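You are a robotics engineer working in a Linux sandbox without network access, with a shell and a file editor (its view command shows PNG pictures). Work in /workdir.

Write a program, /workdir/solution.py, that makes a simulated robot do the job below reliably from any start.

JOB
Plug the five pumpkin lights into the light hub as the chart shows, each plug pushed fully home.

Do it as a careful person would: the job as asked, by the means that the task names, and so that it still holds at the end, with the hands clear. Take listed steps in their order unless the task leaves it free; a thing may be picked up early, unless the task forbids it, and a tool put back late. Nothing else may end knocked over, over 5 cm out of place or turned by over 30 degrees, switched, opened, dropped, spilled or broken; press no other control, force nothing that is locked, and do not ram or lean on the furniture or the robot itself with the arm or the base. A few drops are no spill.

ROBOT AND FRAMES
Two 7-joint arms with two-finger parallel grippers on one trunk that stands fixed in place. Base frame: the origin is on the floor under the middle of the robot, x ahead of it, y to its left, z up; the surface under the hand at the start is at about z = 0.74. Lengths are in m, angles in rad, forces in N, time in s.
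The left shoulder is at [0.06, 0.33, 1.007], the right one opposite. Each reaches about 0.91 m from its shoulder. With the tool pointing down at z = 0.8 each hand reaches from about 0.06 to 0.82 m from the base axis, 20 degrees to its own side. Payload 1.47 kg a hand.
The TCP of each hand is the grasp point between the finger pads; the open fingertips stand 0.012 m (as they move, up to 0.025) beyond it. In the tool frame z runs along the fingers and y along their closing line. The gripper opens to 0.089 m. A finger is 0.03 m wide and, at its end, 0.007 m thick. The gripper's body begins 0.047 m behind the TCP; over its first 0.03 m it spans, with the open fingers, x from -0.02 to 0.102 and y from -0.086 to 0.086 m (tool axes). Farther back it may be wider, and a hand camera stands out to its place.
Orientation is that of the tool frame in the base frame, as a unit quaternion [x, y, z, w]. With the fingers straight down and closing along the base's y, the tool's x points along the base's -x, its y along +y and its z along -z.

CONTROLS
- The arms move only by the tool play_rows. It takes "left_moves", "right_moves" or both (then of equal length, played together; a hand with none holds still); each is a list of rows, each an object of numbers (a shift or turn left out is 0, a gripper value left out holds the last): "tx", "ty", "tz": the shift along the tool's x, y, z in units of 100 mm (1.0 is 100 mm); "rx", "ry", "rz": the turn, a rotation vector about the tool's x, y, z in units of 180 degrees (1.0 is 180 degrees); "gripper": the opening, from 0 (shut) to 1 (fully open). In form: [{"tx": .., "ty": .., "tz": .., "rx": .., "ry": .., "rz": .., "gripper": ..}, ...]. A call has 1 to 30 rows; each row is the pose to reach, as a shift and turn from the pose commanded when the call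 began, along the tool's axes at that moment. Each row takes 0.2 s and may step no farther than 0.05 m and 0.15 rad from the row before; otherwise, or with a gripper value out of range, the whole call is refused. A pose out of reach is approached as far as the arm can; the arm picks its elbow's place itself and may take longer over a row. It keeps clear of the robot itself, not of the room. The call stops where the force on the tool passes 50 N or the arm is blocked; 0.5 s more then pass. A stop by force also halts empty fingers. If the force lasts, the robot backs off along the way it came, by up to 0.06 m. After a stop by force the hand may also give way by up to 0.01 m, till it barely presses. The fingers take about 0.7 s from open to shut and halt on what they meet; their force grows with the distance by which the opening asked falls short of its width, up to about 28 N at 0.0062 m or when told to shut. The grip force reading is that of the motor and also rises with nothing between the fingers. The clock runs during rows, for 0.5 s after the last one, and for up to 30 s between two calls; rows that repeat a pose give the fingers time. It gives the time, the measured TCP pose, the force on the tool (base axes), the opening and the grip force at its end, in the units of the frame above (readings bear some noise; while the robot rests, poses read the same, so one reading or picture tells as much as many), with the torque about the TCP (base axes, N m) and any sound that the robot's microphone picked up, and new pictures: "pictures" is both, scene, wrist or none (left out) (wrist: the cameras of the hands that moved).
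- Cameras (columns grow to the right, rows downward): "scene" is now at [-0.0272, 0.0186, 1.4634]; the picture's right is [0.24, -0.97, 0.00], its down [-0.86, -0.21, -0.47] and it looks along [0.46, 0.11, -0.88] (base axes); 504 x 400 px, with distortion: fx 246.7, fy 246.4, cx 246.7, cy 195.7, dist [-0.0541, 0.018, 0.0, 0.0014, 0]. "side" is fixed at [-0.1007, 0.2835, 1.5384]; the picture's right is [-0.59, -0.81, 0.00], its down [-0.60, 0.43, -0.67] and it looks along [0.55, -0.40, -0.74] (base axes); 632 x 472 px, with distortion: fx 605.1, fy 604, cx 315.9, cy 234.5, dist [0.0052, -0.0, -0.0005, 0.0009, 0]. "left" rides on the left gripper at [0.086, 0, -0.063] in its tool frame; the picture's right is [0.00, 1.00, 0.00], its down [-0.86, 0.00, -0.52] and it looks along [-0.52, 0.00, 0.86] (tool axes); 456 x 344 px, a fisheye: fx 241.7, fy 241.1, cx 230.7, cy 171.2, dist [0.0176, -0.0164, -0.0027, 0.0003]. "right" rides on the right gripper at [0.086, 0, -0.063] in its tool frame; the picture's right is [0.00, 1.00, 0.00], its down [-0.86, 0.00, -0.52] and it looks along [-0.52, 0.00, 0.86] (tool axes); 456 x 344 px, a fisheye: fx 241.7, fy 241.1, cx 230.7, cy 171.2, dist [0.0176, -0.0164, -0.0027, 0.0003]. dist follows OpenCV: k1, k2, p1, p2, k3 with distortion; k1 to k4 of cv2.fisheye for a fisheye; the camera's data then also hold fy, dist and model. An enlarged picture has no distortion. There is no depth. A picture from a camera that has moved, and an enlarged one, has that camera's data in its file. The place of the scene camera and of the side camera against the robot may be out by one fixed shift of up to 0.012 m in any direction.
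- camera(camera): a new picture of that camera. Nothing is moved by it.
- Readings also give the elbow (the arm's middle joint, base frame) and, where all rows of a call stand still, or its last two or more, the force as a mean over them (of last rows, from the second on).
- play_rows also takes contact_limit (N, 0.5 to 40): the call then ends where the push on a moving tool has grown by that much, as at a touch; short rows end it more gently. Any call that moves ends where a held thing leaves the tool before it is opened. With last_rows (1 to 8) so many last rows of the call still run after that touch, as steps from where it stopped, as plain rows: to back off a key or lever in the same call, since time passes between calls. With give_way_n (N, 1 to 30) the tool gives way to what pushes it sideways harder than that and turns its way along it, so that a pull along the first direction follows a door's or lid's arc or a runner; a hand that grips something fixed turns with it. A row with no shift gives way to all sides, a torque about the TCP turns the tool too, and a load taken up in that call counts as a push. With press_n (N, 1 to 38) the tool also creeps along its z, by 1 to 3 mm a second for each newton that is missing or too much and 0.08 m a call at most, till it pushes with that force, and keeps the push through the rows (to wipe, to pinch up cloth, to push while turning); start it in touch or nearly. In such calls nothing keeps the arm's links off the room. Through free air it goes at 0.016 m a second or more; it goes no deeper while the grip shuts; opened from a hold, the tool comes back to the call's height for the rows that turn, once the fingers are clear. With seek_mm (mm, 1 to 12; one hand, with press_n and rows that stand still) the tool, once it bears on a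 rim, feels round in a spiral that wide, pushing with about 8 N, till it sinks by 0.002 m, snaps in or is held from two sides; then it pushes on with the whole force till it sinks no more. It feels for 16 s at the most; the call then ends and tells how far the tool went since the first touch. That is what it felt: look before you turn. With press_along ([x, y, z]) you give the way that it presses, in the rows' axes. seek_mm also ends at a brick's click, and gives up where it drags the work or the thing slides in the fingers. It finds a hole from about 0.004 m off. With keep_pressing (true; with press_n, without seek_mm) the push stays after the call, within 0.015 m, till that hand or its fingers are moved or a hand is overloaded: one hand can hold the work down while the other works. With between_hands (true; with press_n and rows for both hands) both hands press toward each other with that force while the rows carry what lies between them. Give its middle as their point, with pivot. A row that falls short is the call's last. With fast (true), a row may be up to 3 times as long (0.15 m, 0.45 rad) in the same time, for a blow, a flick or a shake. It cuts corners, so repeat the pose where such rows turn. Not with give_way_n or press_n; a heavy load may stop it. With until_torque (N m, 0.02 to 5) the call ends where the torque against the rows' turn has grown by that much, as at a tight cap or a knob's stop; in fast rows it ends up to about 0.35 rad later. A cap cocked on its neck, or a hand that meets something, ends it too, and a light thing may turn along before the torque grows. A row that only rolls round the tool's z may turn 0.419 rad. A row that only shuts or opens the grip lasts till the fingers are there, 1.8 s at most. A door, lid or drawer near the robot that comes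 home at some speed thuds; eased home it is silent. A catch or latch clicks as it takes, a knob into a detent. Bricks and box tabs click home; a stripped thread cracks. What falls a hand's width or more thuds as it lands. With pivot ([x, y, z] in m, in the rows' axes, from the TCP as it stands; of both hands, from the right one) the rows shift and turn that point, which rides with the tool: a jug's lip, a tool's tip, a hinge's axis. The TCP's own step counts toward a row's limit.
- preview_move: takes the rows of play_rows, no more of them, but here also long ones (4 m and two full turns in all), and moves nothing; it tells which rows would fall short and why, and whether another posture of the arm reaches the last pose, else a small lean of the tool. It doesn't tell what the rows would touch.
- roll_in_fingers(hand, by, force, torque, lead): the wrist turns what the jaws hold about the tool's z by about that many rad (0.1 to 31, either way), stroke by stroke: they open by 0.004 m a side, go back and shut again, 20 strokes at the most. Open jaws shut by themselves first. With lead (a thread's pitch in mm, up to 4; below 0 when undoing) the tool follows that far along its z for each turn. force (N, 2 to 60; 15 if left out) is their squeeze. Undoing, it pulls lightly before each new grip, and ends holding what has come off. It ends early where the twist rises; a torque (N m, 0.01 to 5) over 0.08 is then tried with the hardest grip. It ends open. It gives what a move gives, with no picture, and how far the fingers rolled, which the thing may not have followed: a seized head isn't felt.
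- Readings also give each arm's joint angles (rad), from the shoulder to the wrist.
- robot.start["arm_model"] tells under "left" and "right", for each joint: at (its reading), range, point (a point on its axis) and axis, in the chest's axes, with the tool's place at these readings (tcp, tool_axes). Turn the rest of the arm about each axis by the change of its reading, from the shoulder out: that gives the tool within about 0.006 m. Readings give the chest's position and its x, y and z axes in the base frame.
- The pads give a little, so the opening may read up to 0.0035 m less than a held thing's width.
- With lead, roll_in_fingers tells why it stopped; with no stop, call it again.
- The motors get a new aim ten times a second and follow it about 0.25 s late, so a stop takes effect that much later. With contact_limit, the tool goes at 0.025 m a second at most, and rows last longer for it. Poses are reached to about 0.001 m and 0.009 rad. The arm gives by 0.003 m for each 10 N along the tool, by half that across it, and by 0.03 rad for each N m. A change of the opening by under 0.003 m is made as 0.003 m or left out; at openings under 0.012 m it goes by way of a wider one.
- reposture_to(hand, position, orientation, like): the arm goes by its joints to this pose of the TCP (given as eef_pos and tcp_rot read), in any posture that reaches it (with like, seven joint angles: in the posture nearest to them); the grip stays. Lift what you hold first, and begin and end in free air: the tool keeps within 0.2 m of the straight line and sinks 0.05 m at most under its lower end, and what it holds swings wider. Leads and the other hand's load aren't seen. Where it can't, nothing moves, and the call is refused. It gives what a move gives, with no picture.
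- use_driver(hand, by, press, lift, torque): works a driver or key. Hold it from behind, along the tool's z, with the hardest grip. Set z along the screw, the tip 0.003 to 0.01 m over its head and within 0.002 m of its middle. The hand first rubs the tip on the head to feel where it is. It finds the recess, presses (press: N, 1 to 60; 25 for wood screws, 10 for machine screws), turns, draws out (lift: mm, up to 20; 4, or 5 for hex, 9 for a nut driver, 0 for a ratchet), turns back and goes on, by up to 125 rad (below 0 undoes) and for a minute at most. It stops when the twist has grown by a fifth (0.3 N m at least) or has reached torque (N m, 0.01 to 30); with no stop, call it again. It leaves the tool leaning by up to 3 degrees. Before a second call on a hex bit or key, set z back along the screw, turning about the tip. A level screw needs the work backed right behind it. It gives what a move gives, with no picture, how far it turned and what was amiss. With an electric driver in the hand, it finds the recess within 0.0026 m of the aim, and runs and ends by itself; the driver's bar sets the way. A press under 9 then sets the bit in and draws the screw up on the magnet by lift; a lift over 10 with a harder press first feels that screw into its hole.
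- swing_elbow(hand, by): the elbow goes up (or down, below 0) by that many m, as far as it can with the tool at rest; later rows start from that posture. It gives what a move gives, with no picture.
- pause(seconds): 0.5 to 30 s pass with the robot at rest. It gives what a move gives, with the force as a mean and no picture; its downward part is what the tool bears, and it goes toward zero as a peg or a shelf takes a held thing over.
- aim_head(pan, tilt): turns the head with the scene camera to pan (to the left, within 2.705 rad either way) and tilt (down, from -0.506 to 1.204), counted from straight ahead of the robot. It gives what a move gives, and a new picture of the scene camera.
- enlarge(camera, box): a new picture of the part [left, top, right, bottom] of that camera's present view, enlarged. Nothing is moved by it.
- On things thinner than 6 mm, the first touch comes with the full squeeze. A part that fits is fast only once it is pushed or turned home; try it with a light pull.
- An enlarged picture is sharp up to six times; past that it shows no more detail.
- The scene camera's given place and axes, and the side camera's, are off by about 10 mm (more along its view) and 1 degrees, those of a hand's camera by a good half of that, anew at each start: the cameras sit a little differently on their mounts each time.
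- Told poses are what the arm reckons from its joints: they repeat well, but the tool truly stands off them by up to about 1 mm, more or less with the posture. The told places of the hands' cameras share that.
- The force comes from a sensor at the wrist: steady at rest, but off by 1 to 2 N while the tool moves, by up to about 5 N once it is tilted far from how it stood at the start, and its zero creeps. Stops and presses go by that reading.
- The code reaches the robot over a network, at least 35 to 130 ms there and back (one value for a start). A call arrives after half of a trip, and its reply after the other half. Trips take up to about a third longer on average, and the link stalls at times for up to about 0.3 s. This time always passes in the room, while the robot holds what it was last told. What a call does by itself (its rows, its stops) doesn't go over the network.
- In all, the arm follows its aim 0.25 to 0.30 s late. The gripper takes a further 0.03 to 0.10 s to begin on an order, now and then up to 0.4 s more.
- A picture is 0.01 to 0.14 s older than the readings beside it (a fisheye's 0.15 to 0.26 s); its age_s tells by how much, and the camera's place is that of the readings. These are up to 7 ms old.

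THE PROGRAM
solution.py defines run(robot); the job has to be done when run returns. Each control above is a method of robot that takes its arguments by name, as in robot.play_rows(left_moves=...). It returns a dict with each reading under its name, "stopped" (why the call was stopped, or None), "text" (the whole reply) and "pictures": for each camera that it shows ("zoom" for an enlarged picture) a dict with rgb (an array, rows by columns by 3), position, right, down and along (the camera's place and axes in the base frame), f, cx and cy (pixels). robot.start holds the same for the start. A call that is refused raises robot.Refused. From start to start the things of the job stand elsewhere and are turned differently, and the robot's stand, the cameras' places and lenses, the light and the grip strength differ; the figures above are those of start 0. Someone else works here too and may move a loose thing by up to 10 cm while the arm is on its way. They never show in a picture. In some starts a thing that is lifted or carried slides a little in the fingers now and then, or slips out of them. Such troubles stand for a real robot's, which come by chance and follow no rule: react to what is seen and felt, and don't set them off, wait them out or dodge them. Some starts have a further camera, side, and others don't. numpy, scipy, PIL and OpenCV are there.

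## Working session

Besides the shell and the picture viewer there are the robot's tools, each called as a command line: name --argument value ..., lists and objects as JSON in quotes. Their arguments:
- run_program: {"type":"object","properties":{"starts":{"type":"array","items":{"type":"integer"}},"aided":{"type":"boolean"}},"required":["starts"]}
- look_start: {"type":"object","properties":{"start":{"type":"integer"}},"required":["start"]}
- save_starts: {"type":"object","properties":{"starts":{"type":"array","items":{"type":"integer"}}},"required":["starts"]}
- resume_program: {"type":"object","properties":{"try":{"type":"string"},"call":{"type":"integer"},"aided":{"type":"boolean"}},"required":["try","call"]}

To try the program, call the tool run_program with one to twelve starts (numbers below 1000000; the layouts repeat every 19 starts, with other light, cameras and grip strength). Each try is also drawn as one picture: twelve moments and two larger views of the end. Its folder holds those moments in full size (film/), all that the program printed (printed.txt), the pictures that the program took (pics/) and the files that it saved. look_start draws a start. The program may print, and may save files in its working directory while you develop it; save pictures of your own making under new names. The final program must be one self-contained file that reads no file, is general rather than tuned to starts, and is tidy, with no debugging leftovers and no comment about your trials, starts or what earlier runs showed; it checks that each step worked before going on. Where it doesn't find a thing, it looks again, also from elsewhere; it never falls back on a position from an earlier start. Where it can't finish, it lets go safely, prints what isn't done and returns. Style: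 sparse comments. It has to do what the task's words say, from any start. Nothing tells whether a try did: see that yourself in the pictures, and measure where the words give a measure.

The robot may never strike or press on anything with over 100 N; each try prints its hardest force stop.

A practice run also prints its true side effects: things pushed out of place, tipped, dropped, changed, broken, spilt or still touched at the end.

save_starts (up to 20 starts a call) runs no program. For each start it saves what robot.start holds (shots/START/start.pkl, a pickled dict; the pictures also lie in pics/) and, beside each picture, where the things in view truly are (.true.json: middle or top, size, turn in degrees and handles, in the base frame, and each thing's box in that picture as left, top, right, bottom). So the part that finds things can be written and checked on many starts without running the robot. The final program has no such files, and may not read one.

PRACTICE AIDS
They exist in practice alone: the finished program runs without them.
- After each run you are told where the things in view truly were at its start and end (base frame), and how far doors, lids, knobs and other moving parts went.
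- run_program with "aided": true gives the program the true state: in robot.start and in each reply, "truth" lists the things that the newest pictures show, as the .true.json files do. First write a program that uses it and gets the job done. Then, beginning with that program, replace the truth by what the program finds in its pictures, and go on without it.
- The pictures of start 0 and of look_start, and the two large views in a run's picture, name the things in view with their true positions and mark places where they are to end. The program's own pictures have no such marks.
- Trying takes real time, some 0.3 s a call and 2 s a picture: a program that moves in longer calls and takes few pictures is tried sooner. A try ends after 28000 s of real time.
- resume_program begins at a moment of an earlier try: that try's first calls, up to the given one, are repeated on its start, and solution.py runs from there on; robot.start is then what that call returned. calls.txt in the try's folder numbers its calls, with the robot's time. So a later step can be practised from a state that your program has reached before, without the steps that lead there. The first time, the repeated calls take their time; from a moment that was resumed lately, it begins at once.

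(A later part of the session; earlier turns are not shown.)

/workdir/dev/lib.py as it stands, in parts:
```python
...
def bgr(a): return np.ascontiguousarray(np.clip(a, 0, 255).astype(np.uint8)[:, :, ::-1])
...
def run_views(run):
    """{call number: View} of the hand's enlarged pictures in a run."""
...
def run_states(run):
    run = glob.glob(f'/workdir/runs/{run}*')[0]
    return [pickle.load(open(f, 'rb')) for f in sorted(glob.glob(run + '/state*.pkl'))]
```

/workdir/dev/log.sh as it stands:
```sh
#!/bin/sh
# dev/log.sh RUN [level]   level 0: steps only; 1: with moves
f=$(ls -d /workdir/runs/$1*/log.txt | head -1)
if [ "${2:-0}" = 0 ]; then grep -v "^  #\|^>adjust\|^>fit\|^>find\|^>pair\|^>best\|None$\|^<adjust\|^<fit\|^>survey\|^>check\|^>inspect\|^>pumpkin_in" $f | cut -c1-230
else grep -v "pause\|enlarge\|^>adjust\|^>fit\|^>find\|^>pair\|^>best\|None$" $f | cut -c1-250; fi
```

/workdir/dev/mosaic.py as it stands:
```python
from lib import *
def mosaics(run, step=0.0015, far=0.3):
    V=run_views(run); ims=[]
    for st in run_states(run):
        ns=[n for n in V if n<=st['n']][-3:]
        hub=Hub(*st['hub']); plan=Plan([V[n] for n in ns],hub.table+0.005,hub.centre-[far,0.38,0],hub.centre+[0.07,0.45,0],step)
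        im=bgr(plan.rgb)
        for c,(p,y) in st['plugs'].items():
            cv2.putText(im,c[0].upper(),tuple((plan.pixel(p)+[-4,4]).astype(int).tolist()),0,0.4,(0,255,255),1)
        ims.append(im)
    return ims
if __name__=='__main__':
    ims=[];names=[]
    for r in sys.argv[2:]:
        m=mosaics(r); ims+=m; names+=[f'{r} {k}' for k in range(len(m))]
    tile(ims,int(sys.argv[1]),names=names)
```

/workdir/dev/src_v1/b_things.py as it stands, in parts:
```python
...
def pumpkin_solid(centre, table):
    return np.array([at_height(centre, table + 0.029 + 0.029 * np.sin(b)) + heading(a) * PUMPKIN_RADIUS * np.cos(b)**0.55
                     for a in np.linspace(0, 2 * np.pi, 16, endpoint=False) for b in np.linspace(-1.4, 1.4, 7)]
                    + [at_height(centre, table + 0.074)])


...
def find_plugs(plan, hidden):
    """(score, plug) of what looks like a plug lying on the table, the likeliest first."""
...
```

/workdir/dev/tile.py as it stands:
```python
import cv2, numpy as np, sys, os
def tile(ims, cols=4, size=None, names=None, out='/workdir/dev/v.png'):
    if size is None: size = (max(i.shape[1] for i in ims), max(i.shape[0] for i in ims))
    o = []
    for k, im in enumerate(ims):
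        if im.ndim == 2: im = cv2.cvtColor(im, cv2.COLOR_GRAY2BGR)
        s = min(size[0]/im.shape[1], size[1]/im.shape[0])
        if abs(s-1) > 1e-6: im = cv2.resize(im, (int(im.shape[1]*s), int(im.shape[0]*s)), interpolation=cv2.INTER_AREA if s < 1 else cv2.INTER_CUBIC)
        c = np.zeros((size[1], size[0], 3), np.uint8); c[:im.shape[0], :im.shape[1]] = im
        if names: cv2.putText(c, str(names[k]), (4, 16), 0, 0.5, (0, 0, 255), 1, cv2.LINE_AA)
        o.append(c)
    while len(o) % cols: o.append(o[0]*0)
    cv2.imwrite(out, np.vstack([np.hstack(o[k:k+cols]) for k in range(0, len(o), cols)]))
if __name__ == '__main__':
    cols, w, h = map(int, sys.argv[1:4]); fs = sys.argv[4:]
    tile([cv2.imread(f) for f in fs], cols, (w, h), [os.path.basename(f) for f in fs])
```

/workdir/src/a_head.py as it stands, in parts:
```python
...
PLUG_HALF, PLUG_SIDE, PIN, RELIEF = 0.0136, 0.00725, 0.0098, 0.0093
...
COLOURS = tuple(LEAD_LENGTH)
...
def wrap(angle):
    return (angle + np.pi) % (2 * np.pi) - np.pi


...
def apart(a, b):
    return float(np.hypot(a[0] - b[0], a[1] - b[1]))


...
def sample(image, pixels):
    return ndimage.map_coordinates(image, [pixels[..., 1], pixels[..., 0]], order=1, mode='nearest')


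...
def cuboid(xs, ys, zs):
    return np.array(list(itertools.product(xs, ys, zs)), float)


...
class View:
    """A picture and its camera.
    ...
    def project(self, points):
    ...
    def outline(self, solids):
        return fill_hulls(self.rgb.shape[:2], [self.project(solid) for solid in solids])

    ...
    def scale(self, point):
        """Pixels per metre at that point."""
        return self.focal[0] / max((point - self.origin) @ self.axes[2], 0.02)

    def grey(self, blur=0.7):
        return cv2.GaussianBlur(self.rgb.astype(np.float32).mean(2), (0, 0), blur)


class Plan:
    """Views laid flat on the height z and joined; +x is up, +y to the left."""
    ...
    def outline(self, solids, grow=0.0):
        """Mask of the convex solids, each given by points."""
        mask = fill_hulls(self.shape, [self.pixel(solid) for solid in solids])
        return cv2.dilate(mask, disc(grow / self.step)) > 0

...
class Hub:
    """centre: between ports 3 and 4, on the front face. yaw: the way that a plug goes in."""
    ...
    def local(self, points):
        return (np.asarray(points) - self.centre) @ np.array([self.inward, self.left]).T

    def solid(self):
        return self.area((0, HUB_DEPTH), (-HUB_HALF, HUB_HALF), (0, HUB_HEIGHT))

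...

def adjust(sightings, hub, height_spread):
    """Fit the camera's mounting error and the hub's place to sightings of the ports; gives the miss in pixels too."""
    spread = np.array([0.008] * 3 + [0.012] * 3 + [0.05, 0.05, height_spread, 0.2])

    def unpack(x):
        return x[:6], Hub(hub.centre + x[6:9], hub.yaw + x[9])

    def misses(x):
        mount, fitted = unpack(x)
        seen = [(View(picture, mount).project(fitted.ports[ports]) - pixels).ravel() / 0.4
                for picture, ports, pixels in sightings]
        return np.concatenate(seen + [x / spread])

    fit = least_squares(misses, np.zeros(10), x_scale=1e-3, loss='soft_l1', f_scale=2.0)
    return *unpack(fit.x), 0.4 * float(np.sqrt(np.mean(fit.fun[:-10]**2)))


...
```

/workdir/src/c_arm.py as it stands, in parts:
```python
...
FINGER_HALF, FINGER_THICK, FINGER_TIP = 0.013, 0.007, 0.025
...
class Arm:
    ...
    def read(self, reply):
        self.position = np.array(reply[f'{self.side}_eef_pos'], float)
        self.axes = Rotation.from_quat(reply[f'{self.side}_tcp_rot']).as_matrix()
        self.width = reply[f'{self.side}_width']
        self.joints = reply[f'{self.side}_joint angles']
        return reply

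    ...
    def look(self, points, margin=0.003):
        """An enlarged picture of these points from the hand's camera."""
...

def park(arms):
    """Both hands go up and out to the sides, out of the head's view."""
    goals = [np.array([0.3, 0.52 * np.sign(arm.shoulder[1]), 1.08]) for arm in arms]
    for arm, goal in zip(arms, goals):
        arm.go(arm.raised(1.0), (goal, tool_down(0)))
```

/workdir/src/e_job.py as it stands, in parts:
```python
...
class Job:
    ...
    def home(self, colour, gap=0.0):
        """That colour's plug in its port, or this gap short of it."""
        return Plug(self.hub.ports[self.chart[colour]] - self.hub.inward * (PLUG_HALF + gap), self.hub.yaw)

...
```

View /workdir/dev/v.png

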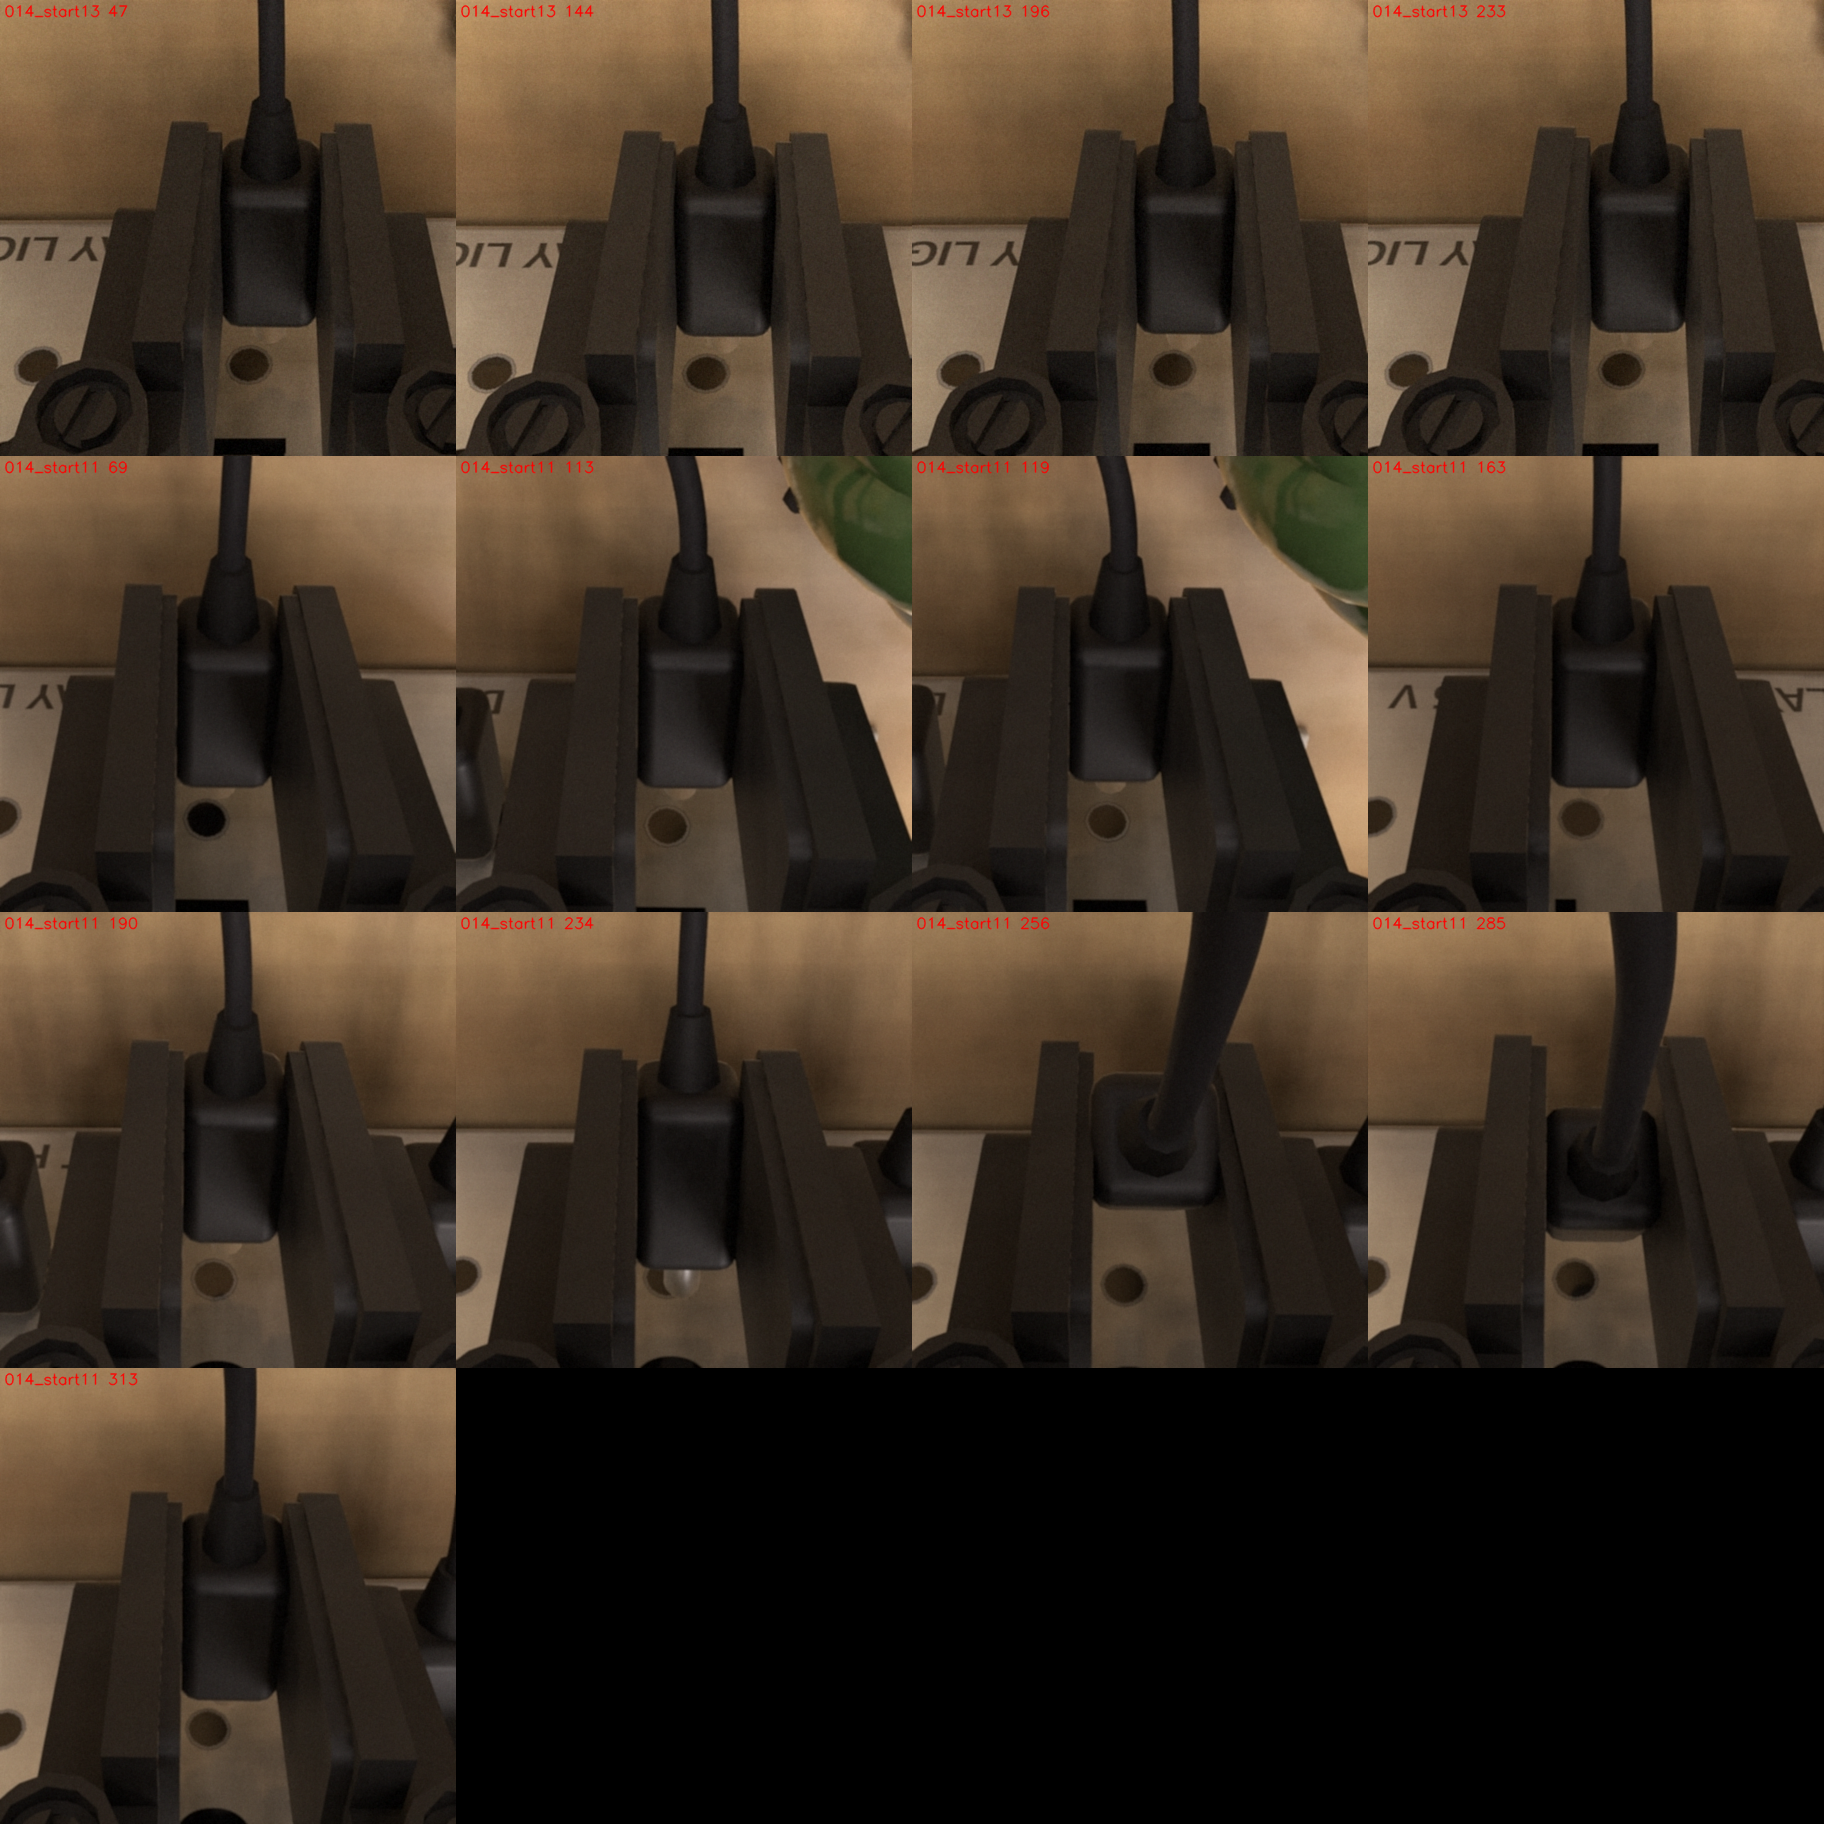

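```bash
cd /workdir; dev/log.sh 014_start13 1 | head -34 | cut -c1-170; for r in runs/01[34]*; do echo ${r#runs/} $(grep "^<adjust" $r/log.txt | tail -1 | cut -d']' -f2- | cut -c1-110) $(grep -m1 "^<check_grip" $r/log.txt | cut -c18-); done
```

```text
  #1 t3.0 l n12  [299.4, 520.0, 1079.4] [-0.1, 0.0, 0.0] F[0.0, -0.1, 0.0] w0.0887 g0.0 j[0.9, -1.2, -0.7, -2.9] 
  #2 t5.7 r n10  [299.7, -520.6, 1079.7] [-0.1, 0.1, -0.0] F[0.1, 0.2, 0.0] w0.0887 g0.1 j[1.0, -1.3, -0.7, -2.8] 
  #3 aim_head {'pan': 0.0, 'tilt': 0.92}
  #6 t8.2 r n2  [299.9, -520.1, 1079.7] [-0.0, 0.1, -0.1] F[-0.1, 0.0, -0.1] w0.0887 g0.1 j[1.0, -1.3, -0.7, -2.8] 
  #7 t11.7 r n14  [408.8, -50.9, 1126.5] [-1.1, -0.1, -0.1] F[0.1, 0.3, 0.0] w0.0887 g0.0 j[1.6, -0.1, -0.8, -2.4] 
  #8 reposture_to {'hand': 'right', 'position': [0.4088, -0.0509, 1.1265], 'or
  #9 t15.5 r n6  [509.4, -55.0, 970.0] [-1.3, -8.7, -0.1] F[-0.2, 0.2, 0.1] w0.0887 g0.1 j[0.6, 0.1, -0.0, -2.5] 
<adjust 0.0s n[6] [0.0, 5.1, -6.8] [-0.2, -0.12, -0.1] hub [618.3, -73.3, 776.0] -0.79 miss 0.02
  #12 t18.2 r n4  [548.8, -71.8, 862.7] [-0.8, -11.4, -0.2] F[-0.1, 0.1, -0.3] w0.0887 g0.0 j[0.6, 0.3, -0.1, -2.5] 
<adjust 0.0s n[6, 6] [-0.1, 2.5, -6.6] [-0.23, 0.06, -0.35] hub [616.5, -72.4, 774.3] -0.47 miss 0.04
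  #15 t22.4 r n5  [515.0, -141.3, 866.6] [24.8, -17.3, 0.3] F[0.4, 0.6, -0.1] w0.0887 g0.1 j[-1.1, 0.6, 1.5, -2.5] 
<adjust 0.0s n[6, 6, 6] [2.8, -0.7, -10.3] [-0.02, 0.17, -0.85] hub [611.0, -68.9, 774.4] 0.21 miss 0.13
  #18 t25.4 r n5  [481.2, -69.8, 850.6] [0.5, -28.7, -0.3] F[0.1, 0.4, -0.4] w0.0887 g0.1 j[-0.6, 0.3, 1.2, -1.5] 
<adjust 0.0s n[6, 6, 6, 6] [4.6, -2.1, -8.5] [-0.08, 0.02, -0.61] hub [611.4, -67.6, 772.3] -0.12 miss 0.42
  #21 t28.6 r n6  [511.5, 2.4, 864.7] [-25.8, -17.3, -0.2] F[0.0, 0.5, 0.1] w0.0887 g0.1 j[-0.2, 0.6, 1.0, -1.4] 
<adjust 0.0s n[6, 6, 6, 6, 6] [6.0, 2.5, -9.7] [-0.15, -0.38, 0.05] hub [614.0, -67.9, 776.7] -1.11 miss 0.75
  #24 t31.5 r n5  [443.7, -64.0, 938.1] [-1.1, -26.2, 0.0] F[-0.1, 0.4, -0.1] w0.0887 g0.0 j[-1.2, 0.4, 2.0, -1.7] 
<adjust 0.0s n[6, 6, 6, 6, 6, 6] [5.3, 3.3, -10.1] [-0.06, -0.23, -0.04] hub [614.0, -67.9, 777.3] -1.04 miss 0.72
>survey
  #27 t33.8 r n2  [443.8, -64.1, 939.0] [-1.2, -26.2, 0.0] F[0.2, 0.4, -0.2] w0.0887 g0.1 j[-1.2, 0.4, 2.0, -1.7] 
  #28 t35.6 r n6  [424.7, -64.3, 1124.1] [-1.3, 0.1, -0.1] F[0.2, 0.3, -0.3] w0.0887 g0.1 j[-0.9, 0.4, 1.9, -2.2] 
  #29 reposture_to {'hand': 'right', 'position': [0.4247, -0.0643, 1.1241], 'or
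<find_plugs 0.7s [0.85, 0.84, 0.84, 0.84, 0.83]
<pairings 0.0s [104, 181]
<survey 1.9s 
    orange [526.0, -73.9, 746.5] [0.0, 0.0, 0.0] true [0.527, -0.075, 0.747] -89.0
    white [555.0, -27.9, 746.5] [0.0, 0.0, 0.0] true [0.556, -0.028, 0.747] -90.0
    green [558.0, 29.1, 746.5] [-8.0, 0.0, 0.0] true [0.558, 0.029, 0.747] -99.0
    blue [463.0, -149.9, 746.5] [16.0, 0.0, 0.0] true [0.465, -0.152, 0.748] -73.0
    yellow [551.0, -125.9, 746.5] [4.0, 0.0, 0.0] true [0.553, -0.127, 0.747] -86.0
    o[595.4, 304.7][3.4, -1.3] w[635.0, 218.1][5.0, 3.1] g[648.5, 124.6][0.5, 0.6] b[575.0, -232.4][1.0, -2.4] y[640.0, -366.9][-5.0, 0.1]
>touch_table
  #36 t47.3 r n12  [572.9, -87.3, 775.7] [-1.4, 0.1, -0.1] F[0.0, 0.0, -0.1] w0.0148 g0.1 j[0.5, 0.6, -0.1, -2.7] 
  #37 t50.9 r n21 {'contact_limit': 3} [573.4, -86.9, 764.0] [-0.9, 0.1, -0.0] F[0.0, 0.0, 0.0] w0.0148 g0.2 j[0.5, 0.6, -0.1, -2.7] row 15 (right hand): TOUCH
013_start0 [0.8, 5.1, 1.7] [-0.14, -0.19, 0.16] hub [513.5, 29.8, 778.1] -0.40 miss 0.24 ([-5.2, 1.2, 21.5], np.float64(-0.0))
013_start1 [-0.1, 5.2, 0.5] [-0.2, -0.03, 0.54] hub [664.3, -70.5, 778.5] -0.18 miss 0.26 ([-4.8, -0.2, 22.5], np.float64(-0.2))
013_start2 [-1.0, 0.6, -6.0] [-0.23, -0.22, -0.14] hub [565.3, -70.5, 778.2] -0.10 miss 0.16 ([-3.7, 0.2, 22.3], np.float64(-0.8))
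013_start3 [-7.5, -3.7, 9.7] [-0.21, -0.32, -0.03] hub [663.1, 82.3, 777.5] 0.24 miss 0.35 ([-5.2, 0.8, 21.4], np.float64(-0.5))
013_start4 [-1.3, -2.2, -10.5] [-0.2, -0.26, 0.34] hub [664.5, 30.3, 777.6] 0.26 miss 0.18 ([-4.8, 0.0, 22.0], np.float64(-1.1))
013_start6 [4.8, -4.7, -12.6] [0.01, -0.12, 0.39] hub [613.9, -68.9, 777.7] -0.40 miss 0.64 ([-3.6, 0.8, 22.1], np.float64(-0.1))
013_start7 [-0.1, 2.9, -7.4] [-0.72, -0.12, 0.56] hub [714.6, -119.6, 778.4] -0.19 miss 0.25
013_start8 [4.6, -8.4, 5.1] [0.06, -0.17, 0.5] hub [663.8, -21.0, 778.0] -0.15 miss 0.27 ([-4.7, -0.7, 25.4], np.float64(11.1))
013_start9 [-2.1, 5.5, -4.6] [-0.27, -0.72, 0.09] hub [515.0, 31.0, 778.5] -0.34 miss 0.25 ([-4.6, 1.7, 21.7], np.float64(-0.7))
014_start10 [-4.3, 1.4, 6.5] [-0.24, 0.81, -0.85] hub [566.1, -120.9, 779.2] 0.83 miss 0.65 ([-4.8, -1.4, 20.1], 3.2, 0.0)
014_start11 [-4.9, 3.3, 17.7] [-0.39, -0.69, -0.23] hub [664.1, -118.0, 777.8] -0.25 miss 0.47 ([-4.4, 2.2, 22.1], -1.4, 0.1)
014_start12 [-1.8, -4.0, -2.8] [0.11, 0.14, -0.09] hub [565.7, -118.8, 778.7] 0.19 miss 0.26 ([-3.5, 0.2, 22.2], -0.1, -0.2)
014_start13 [5.2, 3.1, -10.0] [-0.05, -0.23, -0.05] hub [614.0, -67.9, 777.0] -1.03 miss 0.72 ([-6.5, 3.6, 22.9], -0.6, 0.3)
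014_start14 [4.1, -1.5, -8.2] [0.05, 0.34, 0.56] hub [514.4, -70.3, 778.0] -0.33 miss 0.28 ([-4.5, 0.7, 22.1], -0.3, 0.1)
014_start15 [-2.1, -1.7, -2.8] [0.02, -0.69, 0.98] hub [563.7, -70.5, 777.8] -0.76 miss 0.54 ([-4.0, 0.7, 21.9], -0.3, 0.4)
014_start16 [2.1, 0.5, -9.3] [-0.25, -0.25, 0.25] hub [614.8, -20.1, 778.1] -0.07 miss 0.18 ([-5.5, 0.8, 21.7], 0.0, 0.6)
014_start17 [-3.3, -1.3, -3.5] [0.18, 0.09, -0.42] hub [565.1, -119.8, 778.1] 0.26 miss 0.13 ([-4.2, -0.5, 22.0], -0.6, 0.0)
014_start18 [-2.8, 3.8, 5.5] [0.44, 0.71, -0.29] hub [565.0, -20.5, 777.7] 0.16 miss 0.27 ([-3.6, -0.7, 21.7], -0.4, 0.6)
014_start6 [4.5, -5.0, -12.3] [0.02, -0.11, 0.38] hub [613.9, -69.1, 777.3] -0.39 miss 0.65 ([-3.2, 0.9, 22.4], -1.3, 0.1)
014_start7 [0.2, 2.9, -7.0] [-0.75, -0.1, 0.51] hub [715.0, -119.2, 778.3] -0.13 miss 0.24 ([-4.5, 0.9, 23.1], 4.2, 0.1)
```

```bash
cd /workdir; dev/log.sh 014_start11 0 | grep "^>\|^!" | tr '\n' ' '; echo; dev/log.sh 014_start11 1 | grep -v "^    \|find_plugs\|<adjust\|fit_plug" | awk '/^  #23[0-9]/{p=1} /^  #25[0-9]/{q=1} /^  #260/{p=0} p' | cut -c1-200; dev/log.sh 014_start11 1 | grep -v "^    \|find_plugs\|<adjust\|fit_plug" | awk '/^  #11[1-9]/{p=1} /^  #12[4-9]/{p=0} p' | cut -c1-200; dev/log.sh 014_start10 0 | grep "^>\|^!" | tr '\n' ' '; sed -i 's/step=0.0015, far/step=0.002, far/' dev/mosaic.py; python3 dev/mosaic.py 3 014_start10
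```

```text
>touch_table >shift_pumpkin green >plug_in white >pick white >insert white 0.0 0.0 >relay green 0.0 >pick green 0.0 >plug_in yellow >pick yellow >insert yellow 0.0 0.0 >draw_back >insert yellow 0.0 0.0012 >relay orange 0.012 >pick orange 0.012 >plug_in green >pick green >insert green 0.0 0.0 >plug_in blue >pick blue >insert blue 0.0 0.0 >relay orange 0.012 >pick orange 0.012 >plug_in orange >pick orange >insert orange 0.0 0.0 !check_grip Trouble('the plug has slid too far in the fingers') !insert Trouble('the plug has slid too far in the fingers') !plug_in Trouble('the plug has slid too far in the fingers') >recover orange >plug_in orange >pick orange >insert orange 0.0 0.0 >plug_in orange >pick orange >insert orange 0.0 0.0 >plug_in orange >pick orange >draw_back >insert orange 0.0 0.0 >finish 
  #230 t319.8 r n17 {'contact_limit': 5} [500.0, -152.1, 772.5] [-4.9, 0.1, 0.1] F[-0.8, 0.2, 2.8] w0.0213 g0.1 j[0.2, 0.3, 0.2, -2.6] row 17 (right hand): TOUCH
  #231 t321.2 r n2  [499.8, -152.4, 771.6] [-5.0, 0.2, -0.0] F[-0.3, 0.1, 0.6] w0.0147 g26.3 j[0.2, 0.4, 0.2, -2.6] 
<pick 0.1s ([-4.5, 0.0, 24.5], -0.2)
  #232 t325.1 r n16  [628.0, -171.7, 802.3] [-0.2, 0.0, 0.1] F[-0.2, 0.0, 0.0] w0.0147 g26.8 j[0.1, 0.6, 0.2, -2.8] 
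>insert orange 0.0 0.0
>check_grip
!check_grip Trouble('the plug has slid too far in the fingers')
!insert Trouble('the plug has slid too far in the fingers')
!plug_in Trouble('the plug has slid too far in the fingers')
>recover orange
  #235 t327.7 r n4  [620.5, -171.7, 803.4] [-0.2, 0.0, 0.1] F[0.0, 0.0, -0.1] w0.0147 g26.2 j[0.1, 0.6, 0.2, -2.8] 
  #236 t331.5 r n16  [504.0, -155.6, 781.2] [-3.7, 14.4, -0.0] F[-0.5, 0.1, 0.1] w0.0147 g26.2 j[0.1, 0.5, 0.2, -2.7] 
  #237 t333.3 r n6 {'contact_limit': 3} [504.0, -155.7, 769.4] [-3.7, 14.4, -0.0] F[-0.1, -0.1, 1.3] w0.0147 g26.0 j[0.1, 0.5, 0.2, -2.7] 
  #238 t334.5 r n2  [503.9, -155.7, 769.4] [-3.7, 14.4, -0.0] F[-0.3, 0.1, 0.1] w0.02 g0.1 j[0.1, 0.5, 0.2, -2.7] 
  #239 t336.1 r n5  [503.2, -155.2, 799.4] [-3.7, 14.4, -0.0] F[-0.2, 0.1, 0.0] w0.02 g0.0 j[0.1, 0.4, 0.2, -2.7] 
>survey
  #240 t337.3 r n3  [503.8, -155.9, 864.8] [-3.7, 14.4, -0.0] F[-0.4, 0.0, 0.0] w0.02 g0.0 j[0.1, 0.3, 0.2, -2.7] 
  #241 t339.5 r n8  [473.7, -116.9, 1125.3] [-0.3, -0.1, 0.2] F[0.2, -0.3, 0.2] w0.0887 g0.1 j[0.2, -0.0, 0.3, -2.7] 
<survey 1.0s 
>pumpkin_in_the_way
<best_spot 0.1s (0.08, [-150.0, -33.6])
>plug_in orange
>pick orange
  #248 t345.9 r n7  [525.7, -152.9, 905.0] [20.2, 0.1, -0.5] F[0.0, -0.1, 0.3] w0.0215 g0.0 j[-0.0, 0.2, 0.4, -3.1] 
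  #249 t347.1 r n3  [524.5, -151.7, 844.7] [19.7, 0.2, 0.3] F[0.0, 0.2, 0.2] w0.0215 g0.0 j[-0.0, 0.3, 0.4, -3.0] 
  #252 t352.3 r n17 {'contact_limit': 5} [525.5, -150.2, 768.5] [7.8, -0.5, -0.0] F[0.4, 0.0, 0.8] w0.0215 g0.1 j[0.0, 0.4, 0.3, -2.7] 
  #253 t353.5 r n2  [525.3, -150.3, 768.8] [7.8, -0.5, -0.0] F[-0.2, 0.0, 0.5] w0.0152 g28.1 j[0.0, 0.4, 0.3, -2.7] 
<pick 0.1s ([-3.8, 0.0, 21.8], 0.5)
  #254 t357.1 r n15  [628.1, -171.7, 798.8] [-0.3, -0.5, 0.1] F[-0.5, -0.2, 0.2] w0.0152 g27.8 j[0.0, 0.6, 0.3, -2.7] 
>insert orange 0.0 0.0
>check_grip
<check_grip 0.8s ([-5.8, 1.8, 27.9], 12.9, 0.4)
  #257 t360.6 r n5  [623.9, -173.6, 803.8] [-0.2, -12.6, -0.1] F[0.3, 0.0, 0.0] w0.0152 g28.1 j[0.1, 0.5, 0.2, -2.6] 
  #258 t361.8 r n3  [626.4, -173.4, 803.8] [-0.4, -13.1, 0.0] F[-0.1, -0.1, 0.1] w0.0152 g27.4 j[0.1, 0.5, 0.2, -2.6] 
  #259 t366.0 r n18 {'contact_limit': 9} [644.0, -173.8, 803.5] [-0.4, -13.1, 0.0] F[0.1, -0.1, 0.0] w0.0147 g27.8 j[0.1, 0.5, 0.2, -2.6] 
  #111 t153.6 r n17  [628.6, -27.9, 799.5] [-0.2, -0.0, -0.1] F[0.0, -0.3, 0.0] w0.0152 g28.1 j[0.4, 0.8, 0.2, -2.6] 
>insert yellow 0.0 0.0
>check_grip
<check_grip 0.2s ([-4.2, 2.3, 22.7], -1.8, 0.3)
  #114 t156.3 r n4  [632.5, -29.9, 801.1] [-0.1, 1.7, -0.2] F[-0.4, 0.0, -0.1] w0.0147 g27.7 j[0.4, 0.8, 0.2, -2.6] 
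  #115 t157.6 r n3  [636.1, -29.9, 799.8] [-0.1, 1.7, -0.2] F[-0.3, -0.1, -0.1] w0.0147 g27.6 j[0.4, 0.8, 0.2, -2.6] 
  #116 t159.1 r n18 {'contact_limit': 9} [638.4, -29.6, 800.6] [-0.1, 1.7, -0.1] F[0.0, 0.2, 0.2] w0.0147 g27.7 j[0.4, 0.8, 0.2, -2.6] row 5 (right hand): TOUCH
<insert 0.2s False
>draw_back
  #117 t160.5 r n4  [629.2, -29.4, 800.2] [-0.1, 1.8, 0.3] F[0.0, 0.1, 0.0] w0.0147 g28.4 j[0.4, 0.8, 0.2, -2.6] 
>insert yellow 0.0 0.0012
>check_grip
<check_grip 0.2s ([-4.3, 2.3, 23.0], -2.9, 0.4)
  #120 t163.2 r n4  [633.3, -30.3, 801.6] [-0.1, 2.9, -0.3] F[-0.3, -0.1, 0.1] w0.0147 g27.6 j[0.4, 0.8, 0.2, -2.6] 
  #121 t164.4 r n3  [635.6, -29.3, 802.9] [-0.7, 3.0, 0.1] F[0.0, -0.2, 0.0] w0.0147 g28.1 j[0.4, 0.8, 0.2, -2.6] 
  #122 t167.3 r n18 {'contact_limit': 9} [642.2, -29.3, 801.2] [-0.6, 3.1, 0.1] F[-0.3, 0.1, -0.9] w0.0147 g28.3 j[0.4, 0.9, 0.2, -2.6] row 11 (right hand): TOUCH
  #123 t171.2 r n29 {'contact_limit': 28} [647.4, -29.6, 801.0] [-0.7, 3.4, 0.1] F[4.4, 0.9, -3.5] w0.0147 g27.7 j[0.4, 0.9, 0.2, -2.6] heard: snap row 16 (right hand): TOUCH
<insert 0.2s True
>touch_table >plug_in white >pick white >insert white 0.0 0.0 >draw_back >insert white 0.0 0.0012 >relay orange 0.0 >pick orange 0.0 >plug_in green >pick green >insert green 0.0 0.0 >plug_in blue >pick blue >insert blue 0.0 0.0 >plug_in yellow >pick yellow >insert yellow 0.0 0.0 >plug_in orange >pick orange >insert orange 0.0 0.0 >finish 
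```

View /workdir/dev/v.png

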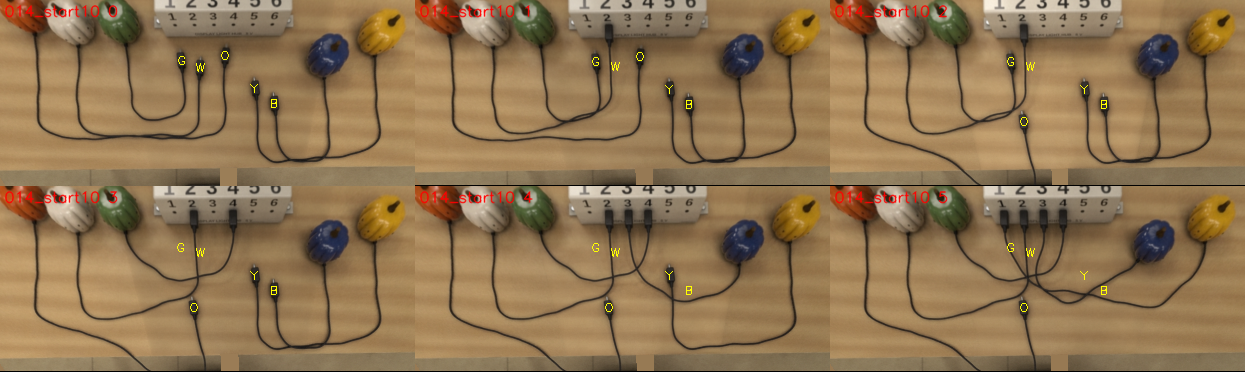

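```bash
cd /workdir; cat > dev/show.py <<'E'
from lib import *
V=run_views(sys.argv[1]); ns=[min(V,key=lambda k:abs(k-int(n))) for n in sys.argv[2:]]
tile([cv2.resize(bgr(V[n].rgb*1.3),None,fx=300/V[n].rgb.shape[1],fy=300/V[n].rgb.shape[1],interpolation=cv2.INTER_AREA) for n in ns],4,names=[str(n) for n in ns])
E
python3 dev/show.py 014_start11 205 229 251 280; cp dev/v.png dev/v1.png; python3 dev/mosaic.py 3 014_start11; dev/log.sh 014_start11 1 | grep -A4 ">pick orange" | grep fit_plug;  dev/log.sh 014_start11 0 | grep "    orange"
cat > dev/pumpk.py <<'E'
from lib import *
for r in sys.argv[1:]:
    S=run_states(r)
    if len(S)<2: continue
    a,b=S[0]['truth'],S[-1]['truth']
    print(r,' '.join(f"{c[0]}:{1000*apart(a[k]['centre'],b[k]['centre']):.0f}mm/{b[k]['yaw']-a[k]['yaw']:.0f}" for c in COLOURS for k in [c+' pumpkin light'] if k in a and (apart(a[k]['centre'],b[k]['centre'])>0.002 or abs(b[k]['yaw']-a[k]['yaw'])>2)))
E
python3 dev/pumpk.py $(cd runs; ls -d 01[34]*) | awk 'NF>1'
```

```text
<fit_plug 0.0s [530.7, -148.3, 747.1] [2.1, -0.0, 0.0] from [530.1, -149.0, 747.0] [4.0, 0.0, 0.0] share 0.89
<fit_plug 0.0s [496.8, -142.4, 747.1] [-2.7, -0.0, 0.0] from [496.1, -142.0, 747.0] [0.0, 0.0, 0.0] share 0.92
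<fit_plug 0.0s [504.2, -152.6, 747.1] [-4.7, 0.0, 0.0] from [504.1, -153.0, 747.0] [-4.0, 0.0, 0.0] share 0.86
<fit_plug 0.1s [529.2, -149.2, 747.0] [7.5, 0.0, 0.0] from [529.1, -151.0, 747.0] [20.0, 0.0, 0.0] share 0.60
<fit_plug 0.0s [623.1, -166.0, 747.0] [7.0, 0.1, 0.0] from [629.1, -167.0, 747.0] [16.0, 0.0, 0.0] share 0.64
<fit_plug 0.0s [646.4, -171.2, 777.9] [-0.9, 0.1, 0.0] from [646.0, -171.9, 777.8] [-0.2, 0.0, 0.0] share 1.00
    orange [530.1, -150.0, 747.4] [0.0, 0.0, 0.0] true [0.531, -0.152, 0.747] -88.0
    orange [522.1, -152.0, 747.0] [-160.0, 0.0, 0.0] true [0.531, -0.152, 0.747] -88.0
    orange [522.1, -152.0, 747.0] [-160.0, 0.0, 0.0] true [0.531, -0.152, 0.747] -88.0
    orange [522.1, -152.0, 747.0] [-164.0, 0.0, 0.0] true [0.531, -0.152, 0.747] -88.0
    orange [530.1, -149.0, 747.0] [4.0, 0.0, 0.0] true [0.53, -0.151, 0.747] -88.0
    orange [496.1, -143.0, 747.0] [-4.0, 0.0, 0.0] true [0.497, -0.145, 0.748] -93.0
    orange [496.1, -142.0, 747.0] [0.0, 0.0, 0.0] true [0.497, -0.145, 0.748] -93.0
    orange [496.1, -142.0, 747.0] [0.0, 0.0, 0.0] true [0.497, -0.145, 0.748] -93.0
    orange [504.1, -153.0, 747.0] [-4.0, 0.0, 0.0] true [0.504, -0.155, 0.747] -95.0
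    orange [529.1, -151.0, 747.0] [20.0, 0.0, 0.0] true [0.525, -0.153, 0.755] -82.0
    orange [629.1, -167.0, 747.0] [16.0, 0.0, 0.0] true [0.623, -0.169, 0.754] -82.0
013_start9 g:41mm/0
014_start10 b:8mm/-46
014_start11 g:10mm/1 y:7mm/-31
```

View /workdir/dev/v.png

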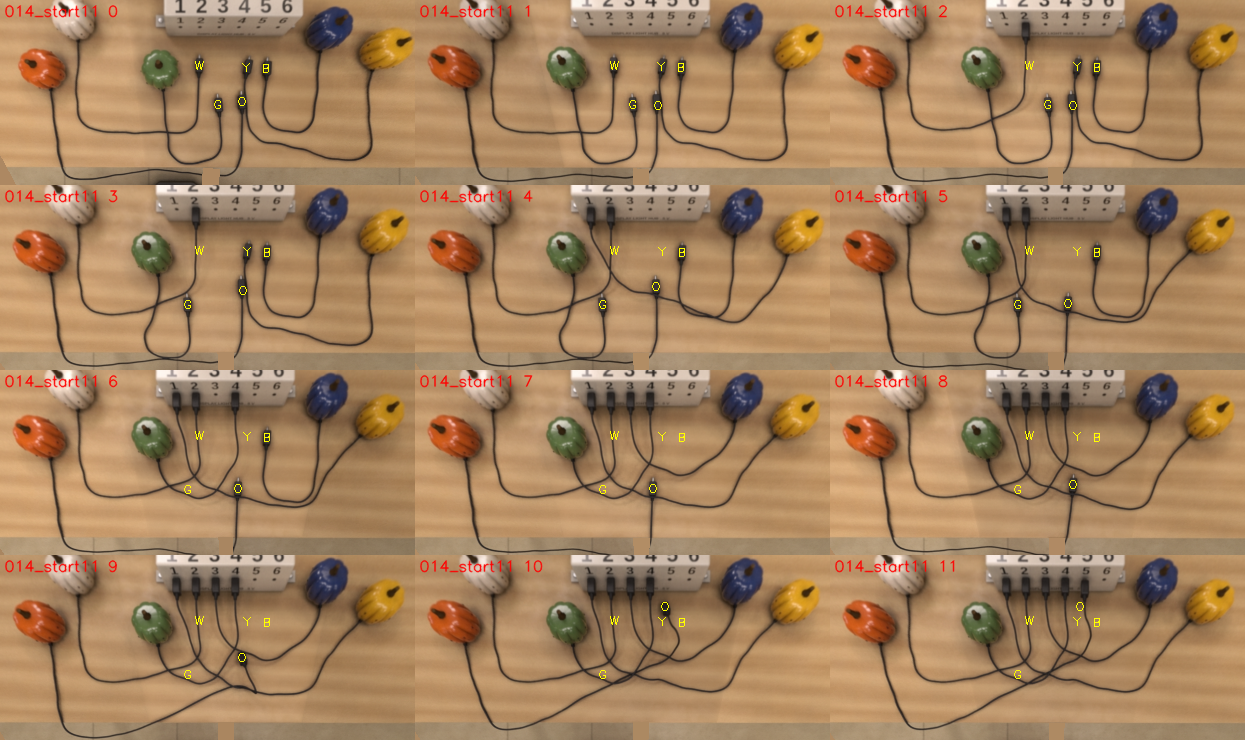

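View /workdir/dev/v1.png

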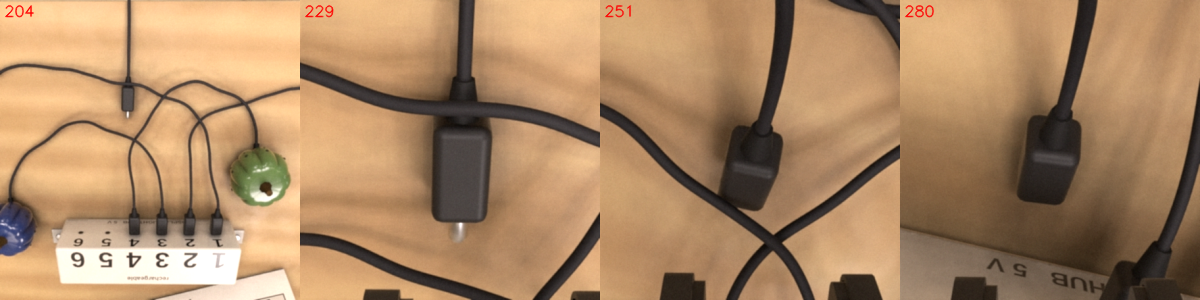

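```bash
cd /workdir; python3 - <<'E'
def sub(f,a,b):
    s=open(f).read(); assert s.count(a)==1,(f,a,s.count(a)); open(f,'w').write(s.replace(a,b))
A,B,C,D,E='src/a_head.py','src/b_things.py','src/c_arm.py','src/d_plan.py','src/e_job.py'
sub(A,'''def adjust(sightings, hub, height_spread):
    """Fit the camera's mounting error and the hub's place to sightings of the ports; gives the miss in pixels too."""
''','''def adjust(sightings, hub, height_spread, seams=()):
    """Fit the camera's mounting error and the hub's place; gives the miss in pixels too.

    sightings: (picture, ports, their pixels). seams: (picture, a point between the fingers, its column).
    """
''')
sub(A,'''        return np.concatenate(seen + [x / spread])
''','''        seen += [(View(picture, mount).project(point)[:1] - column) / 0.4 for picture, point, column in seams]
        return np.concatenate(seen + [x / spread])
''')
sub(C,'''

def park(arms):''','''
    def seam(self):
        """(picture, a point midway between the fingertips, the column in which it shows); or None."""
        across, half = np.arange(-0.025, 0.025, 0.0001), self.width / 2 + FINGER_THICK
        grid = self.position + cuboid([FINGER_HALF], across, np.linspace(0.013, 0.019, 7)) @ self.axes.T
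        view = self.look(grid)
        profile = np.median(sample(np.log(view.grey() + 6), view.project(grid)).reshape(len(across), -1), axis=1)
        rise = ndimage.gaussian_filter1d(profile, 3, order=1)
        edges = rise[None] - rise[:, None]
        edges[np.abs(across[None] - across[:, None] - 2 * half) > 0.002] = 0
        first, last = np.unravel_index(edges.argmax(), edges.shape)
        if min(-rise[first], rise[last]) < 0.015:
            return None
        point = self.position + self.axes @ [FINGER_HALF, 0, 0.016]
        return view.picture, point, view.project(point + self.axes[:, 1] * (across[first] + across[last]) / 2)[0]


def park(arms):''')
E
cat > dev/t10.py <<'E'
from lib import *
import re
for r in sys.argv[1:]:
    V=run_views(r); L=open(glob.glob(f'/workdir/runs/{r}*/log.txt')[0]).read().split('\n'); out=[]
    for i,l in enumerate(L):
        if l.startswith('>check_grip'):
            n=[int(x.split()[0][1:]) for x in L[i:i+8] if ' enlarge ' in x][0]; v=V[n]
            j=next(k for k in range(i,len(L)) if 'check_grip' in L[k][1:11] and k>i)
            if L[j][0]=='!': continue
            c=eval(re.search(r'\[.*?\]',L[j])[0])
            a=Arm.__new__(Arm); a.position,a.axes,a.width=v.info['position'],v.info['axes'],v.info['width']; a.look=lambda g: v
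            s=a.seam()
            out.append(f"{c[1]:.1f}/"+('None' if s is None else f"{(s[2]-v.project(s[1])[0])/v.scale(s[1])*1000:.1f}"))
    print(r,*out)
E
python3 dev/t10.py $(cd runs; ls -d 01[34]*)
cat > dev/t11.py <<'E'
from lib import *
from multiprocessing import Pool
def one(r):
    V=run_views(r); out=[]
    for k,st in enumerate(run_states(r)):
        ns=[n for n in V if n<=st['n']][-3:]; hub=Hub(*st['hub']); views=[V[n] for n in ns]
        j=Job.__new__(Job); j.hub=hub; j.chart=st['chart']
        plan=Plan(views,hub.table+PLUG_SIDE,hub.centre-[0.38,0.56,0],hub.centre+[0.12,0.56,0])
        solids=[pumpkin_solid(c,hub.table) for c in st['pumpkins'].values()]
        placed=[s for c,g in st['gaps'].items() for s in j.home(c,g).solids()]
        hidden=plan.outline(solids+placed+[hub.solid()],0.002)|(hub.local(plan.points)[...,0]>0.09)
        f=find_plugs(plan,hidden); used=set()
        for c in COLOURS:
            t=V[ns[0]].info['truth'].get(c+' pumpkin plug')
            if c in st['gaps'] or not t: continue
            if not f: out.append((r,k,c,0,99,99)); continue
            i=min(range(len(f)),key=lambda i:apart(f[i][1].centre,t['centre'])); used.add(i)
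            out.append((r,k,c,round(f[i][0],2),round(1000*apart(f[i][1].centre,t['centre'])),round(np.degrees(wrap(f[i][1].yaw-np.radians(t['yaw']+90))))))
        out+=[(r,k,'FALSE',round(f[i][0],2),99,99) for i in range(len(f)) if i not in used]
    return out
if __name__=='__main__':
    R=[x for o in Pool(4).map(one,sys.argv[1:]) for x in o]
    print(len(R),'median score',np.median([x[3] for x in R]))
    for x in R:
        if x[3]<0.68 or x[4]>4 or abs(x[5])>8: print(*x)
E
nproc; time python3 dev/t11.py $(cd runs; ls -d 01[34]* | grep -v 13$)
```

```text
013_start0 1.2/1.3 1.3/1.3 1.4/None 1.1/None 1.3/None
013_start1 -0.2/-0.1 -0.1/-0.1 -0.1/-0.1 -0.6/None -0.3/None
013_start2 0.2/None -0.1/None 0.1/0.1 0.0/None -0.0/None
013_start3 0.8/None 1.0/None 1.1/None 1.8/None 0.6/None
013_start4 0.0/0.1 0.2/0.3 0.2/None -0.1/None 0.0/None
013_start6 0.8/None 1.0/0.8 1.0/None 0.8/None 1.4/None
013_start7
013_start8 -0.7/-0.9 -0.8/None -0.7/None -0.6/-8.6 -0.8/None
013_start9 1.7/1.8 1.8/2.0 1.7/None 1.6/1.7 2.0/2.1
014_start10 -1.4/-1.4 -1.5/None -1.5/-1.6 -1.4/None -1.4/-1.8 -1.2/None
014_start11 2.2/None 2.3/2.4 2.3/2.4 2.3/None 2.5/None 1.8/None 0.5/None 2.0/None
014_start12 0.2/None 0.3/None 0.6/None 0.3/None 0.3/None
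014_start13 3.6/3.9
014_start14 0.7/None 0.6/None 0.6/None 0.5/None 0.3/None
014_start15 0.7/None 0.8/1.0 0.8/None 0.7/None 0.5/None
014_start16 0.8/0.7 0.6/0.5 0.6/None 0.4/None 0.6/None
014_start17 -0.5/None -0.4/-0.2 -0.4/-0.3 -0.7/None -0.6/None
014_start18 -0.7/None -0.4/-0.3 -0.2/None -0.9/-0.9 -0.6/None
014_start6 0.9/None 0.9/None 0.8/None 0.9/None 0.7/None
014_start7 0.9/None 0.9/None 1.0/None 0.7/None 0.7/None
2
421 median score 0.84
013_start6 7 blue 0.86 106 -30
013_start6 8 blue 0 99 99
014_start11 0 orange 0.63 2 -2
014_start11 1 orange 0.57 9 -162
014_start11 2 orange 0.56 9 -162
014_start11 3 orange 0.57 9 -166
014_start11 9 orange 0.68 5 12
014_start11 10 orange 0.68 6 8
014_start12 7 FALSE 0.57 99 99
014_start18 3 green 0.66 1 1
real	0m56.590s
user	1m47.786s
sys	0m3.134s
```

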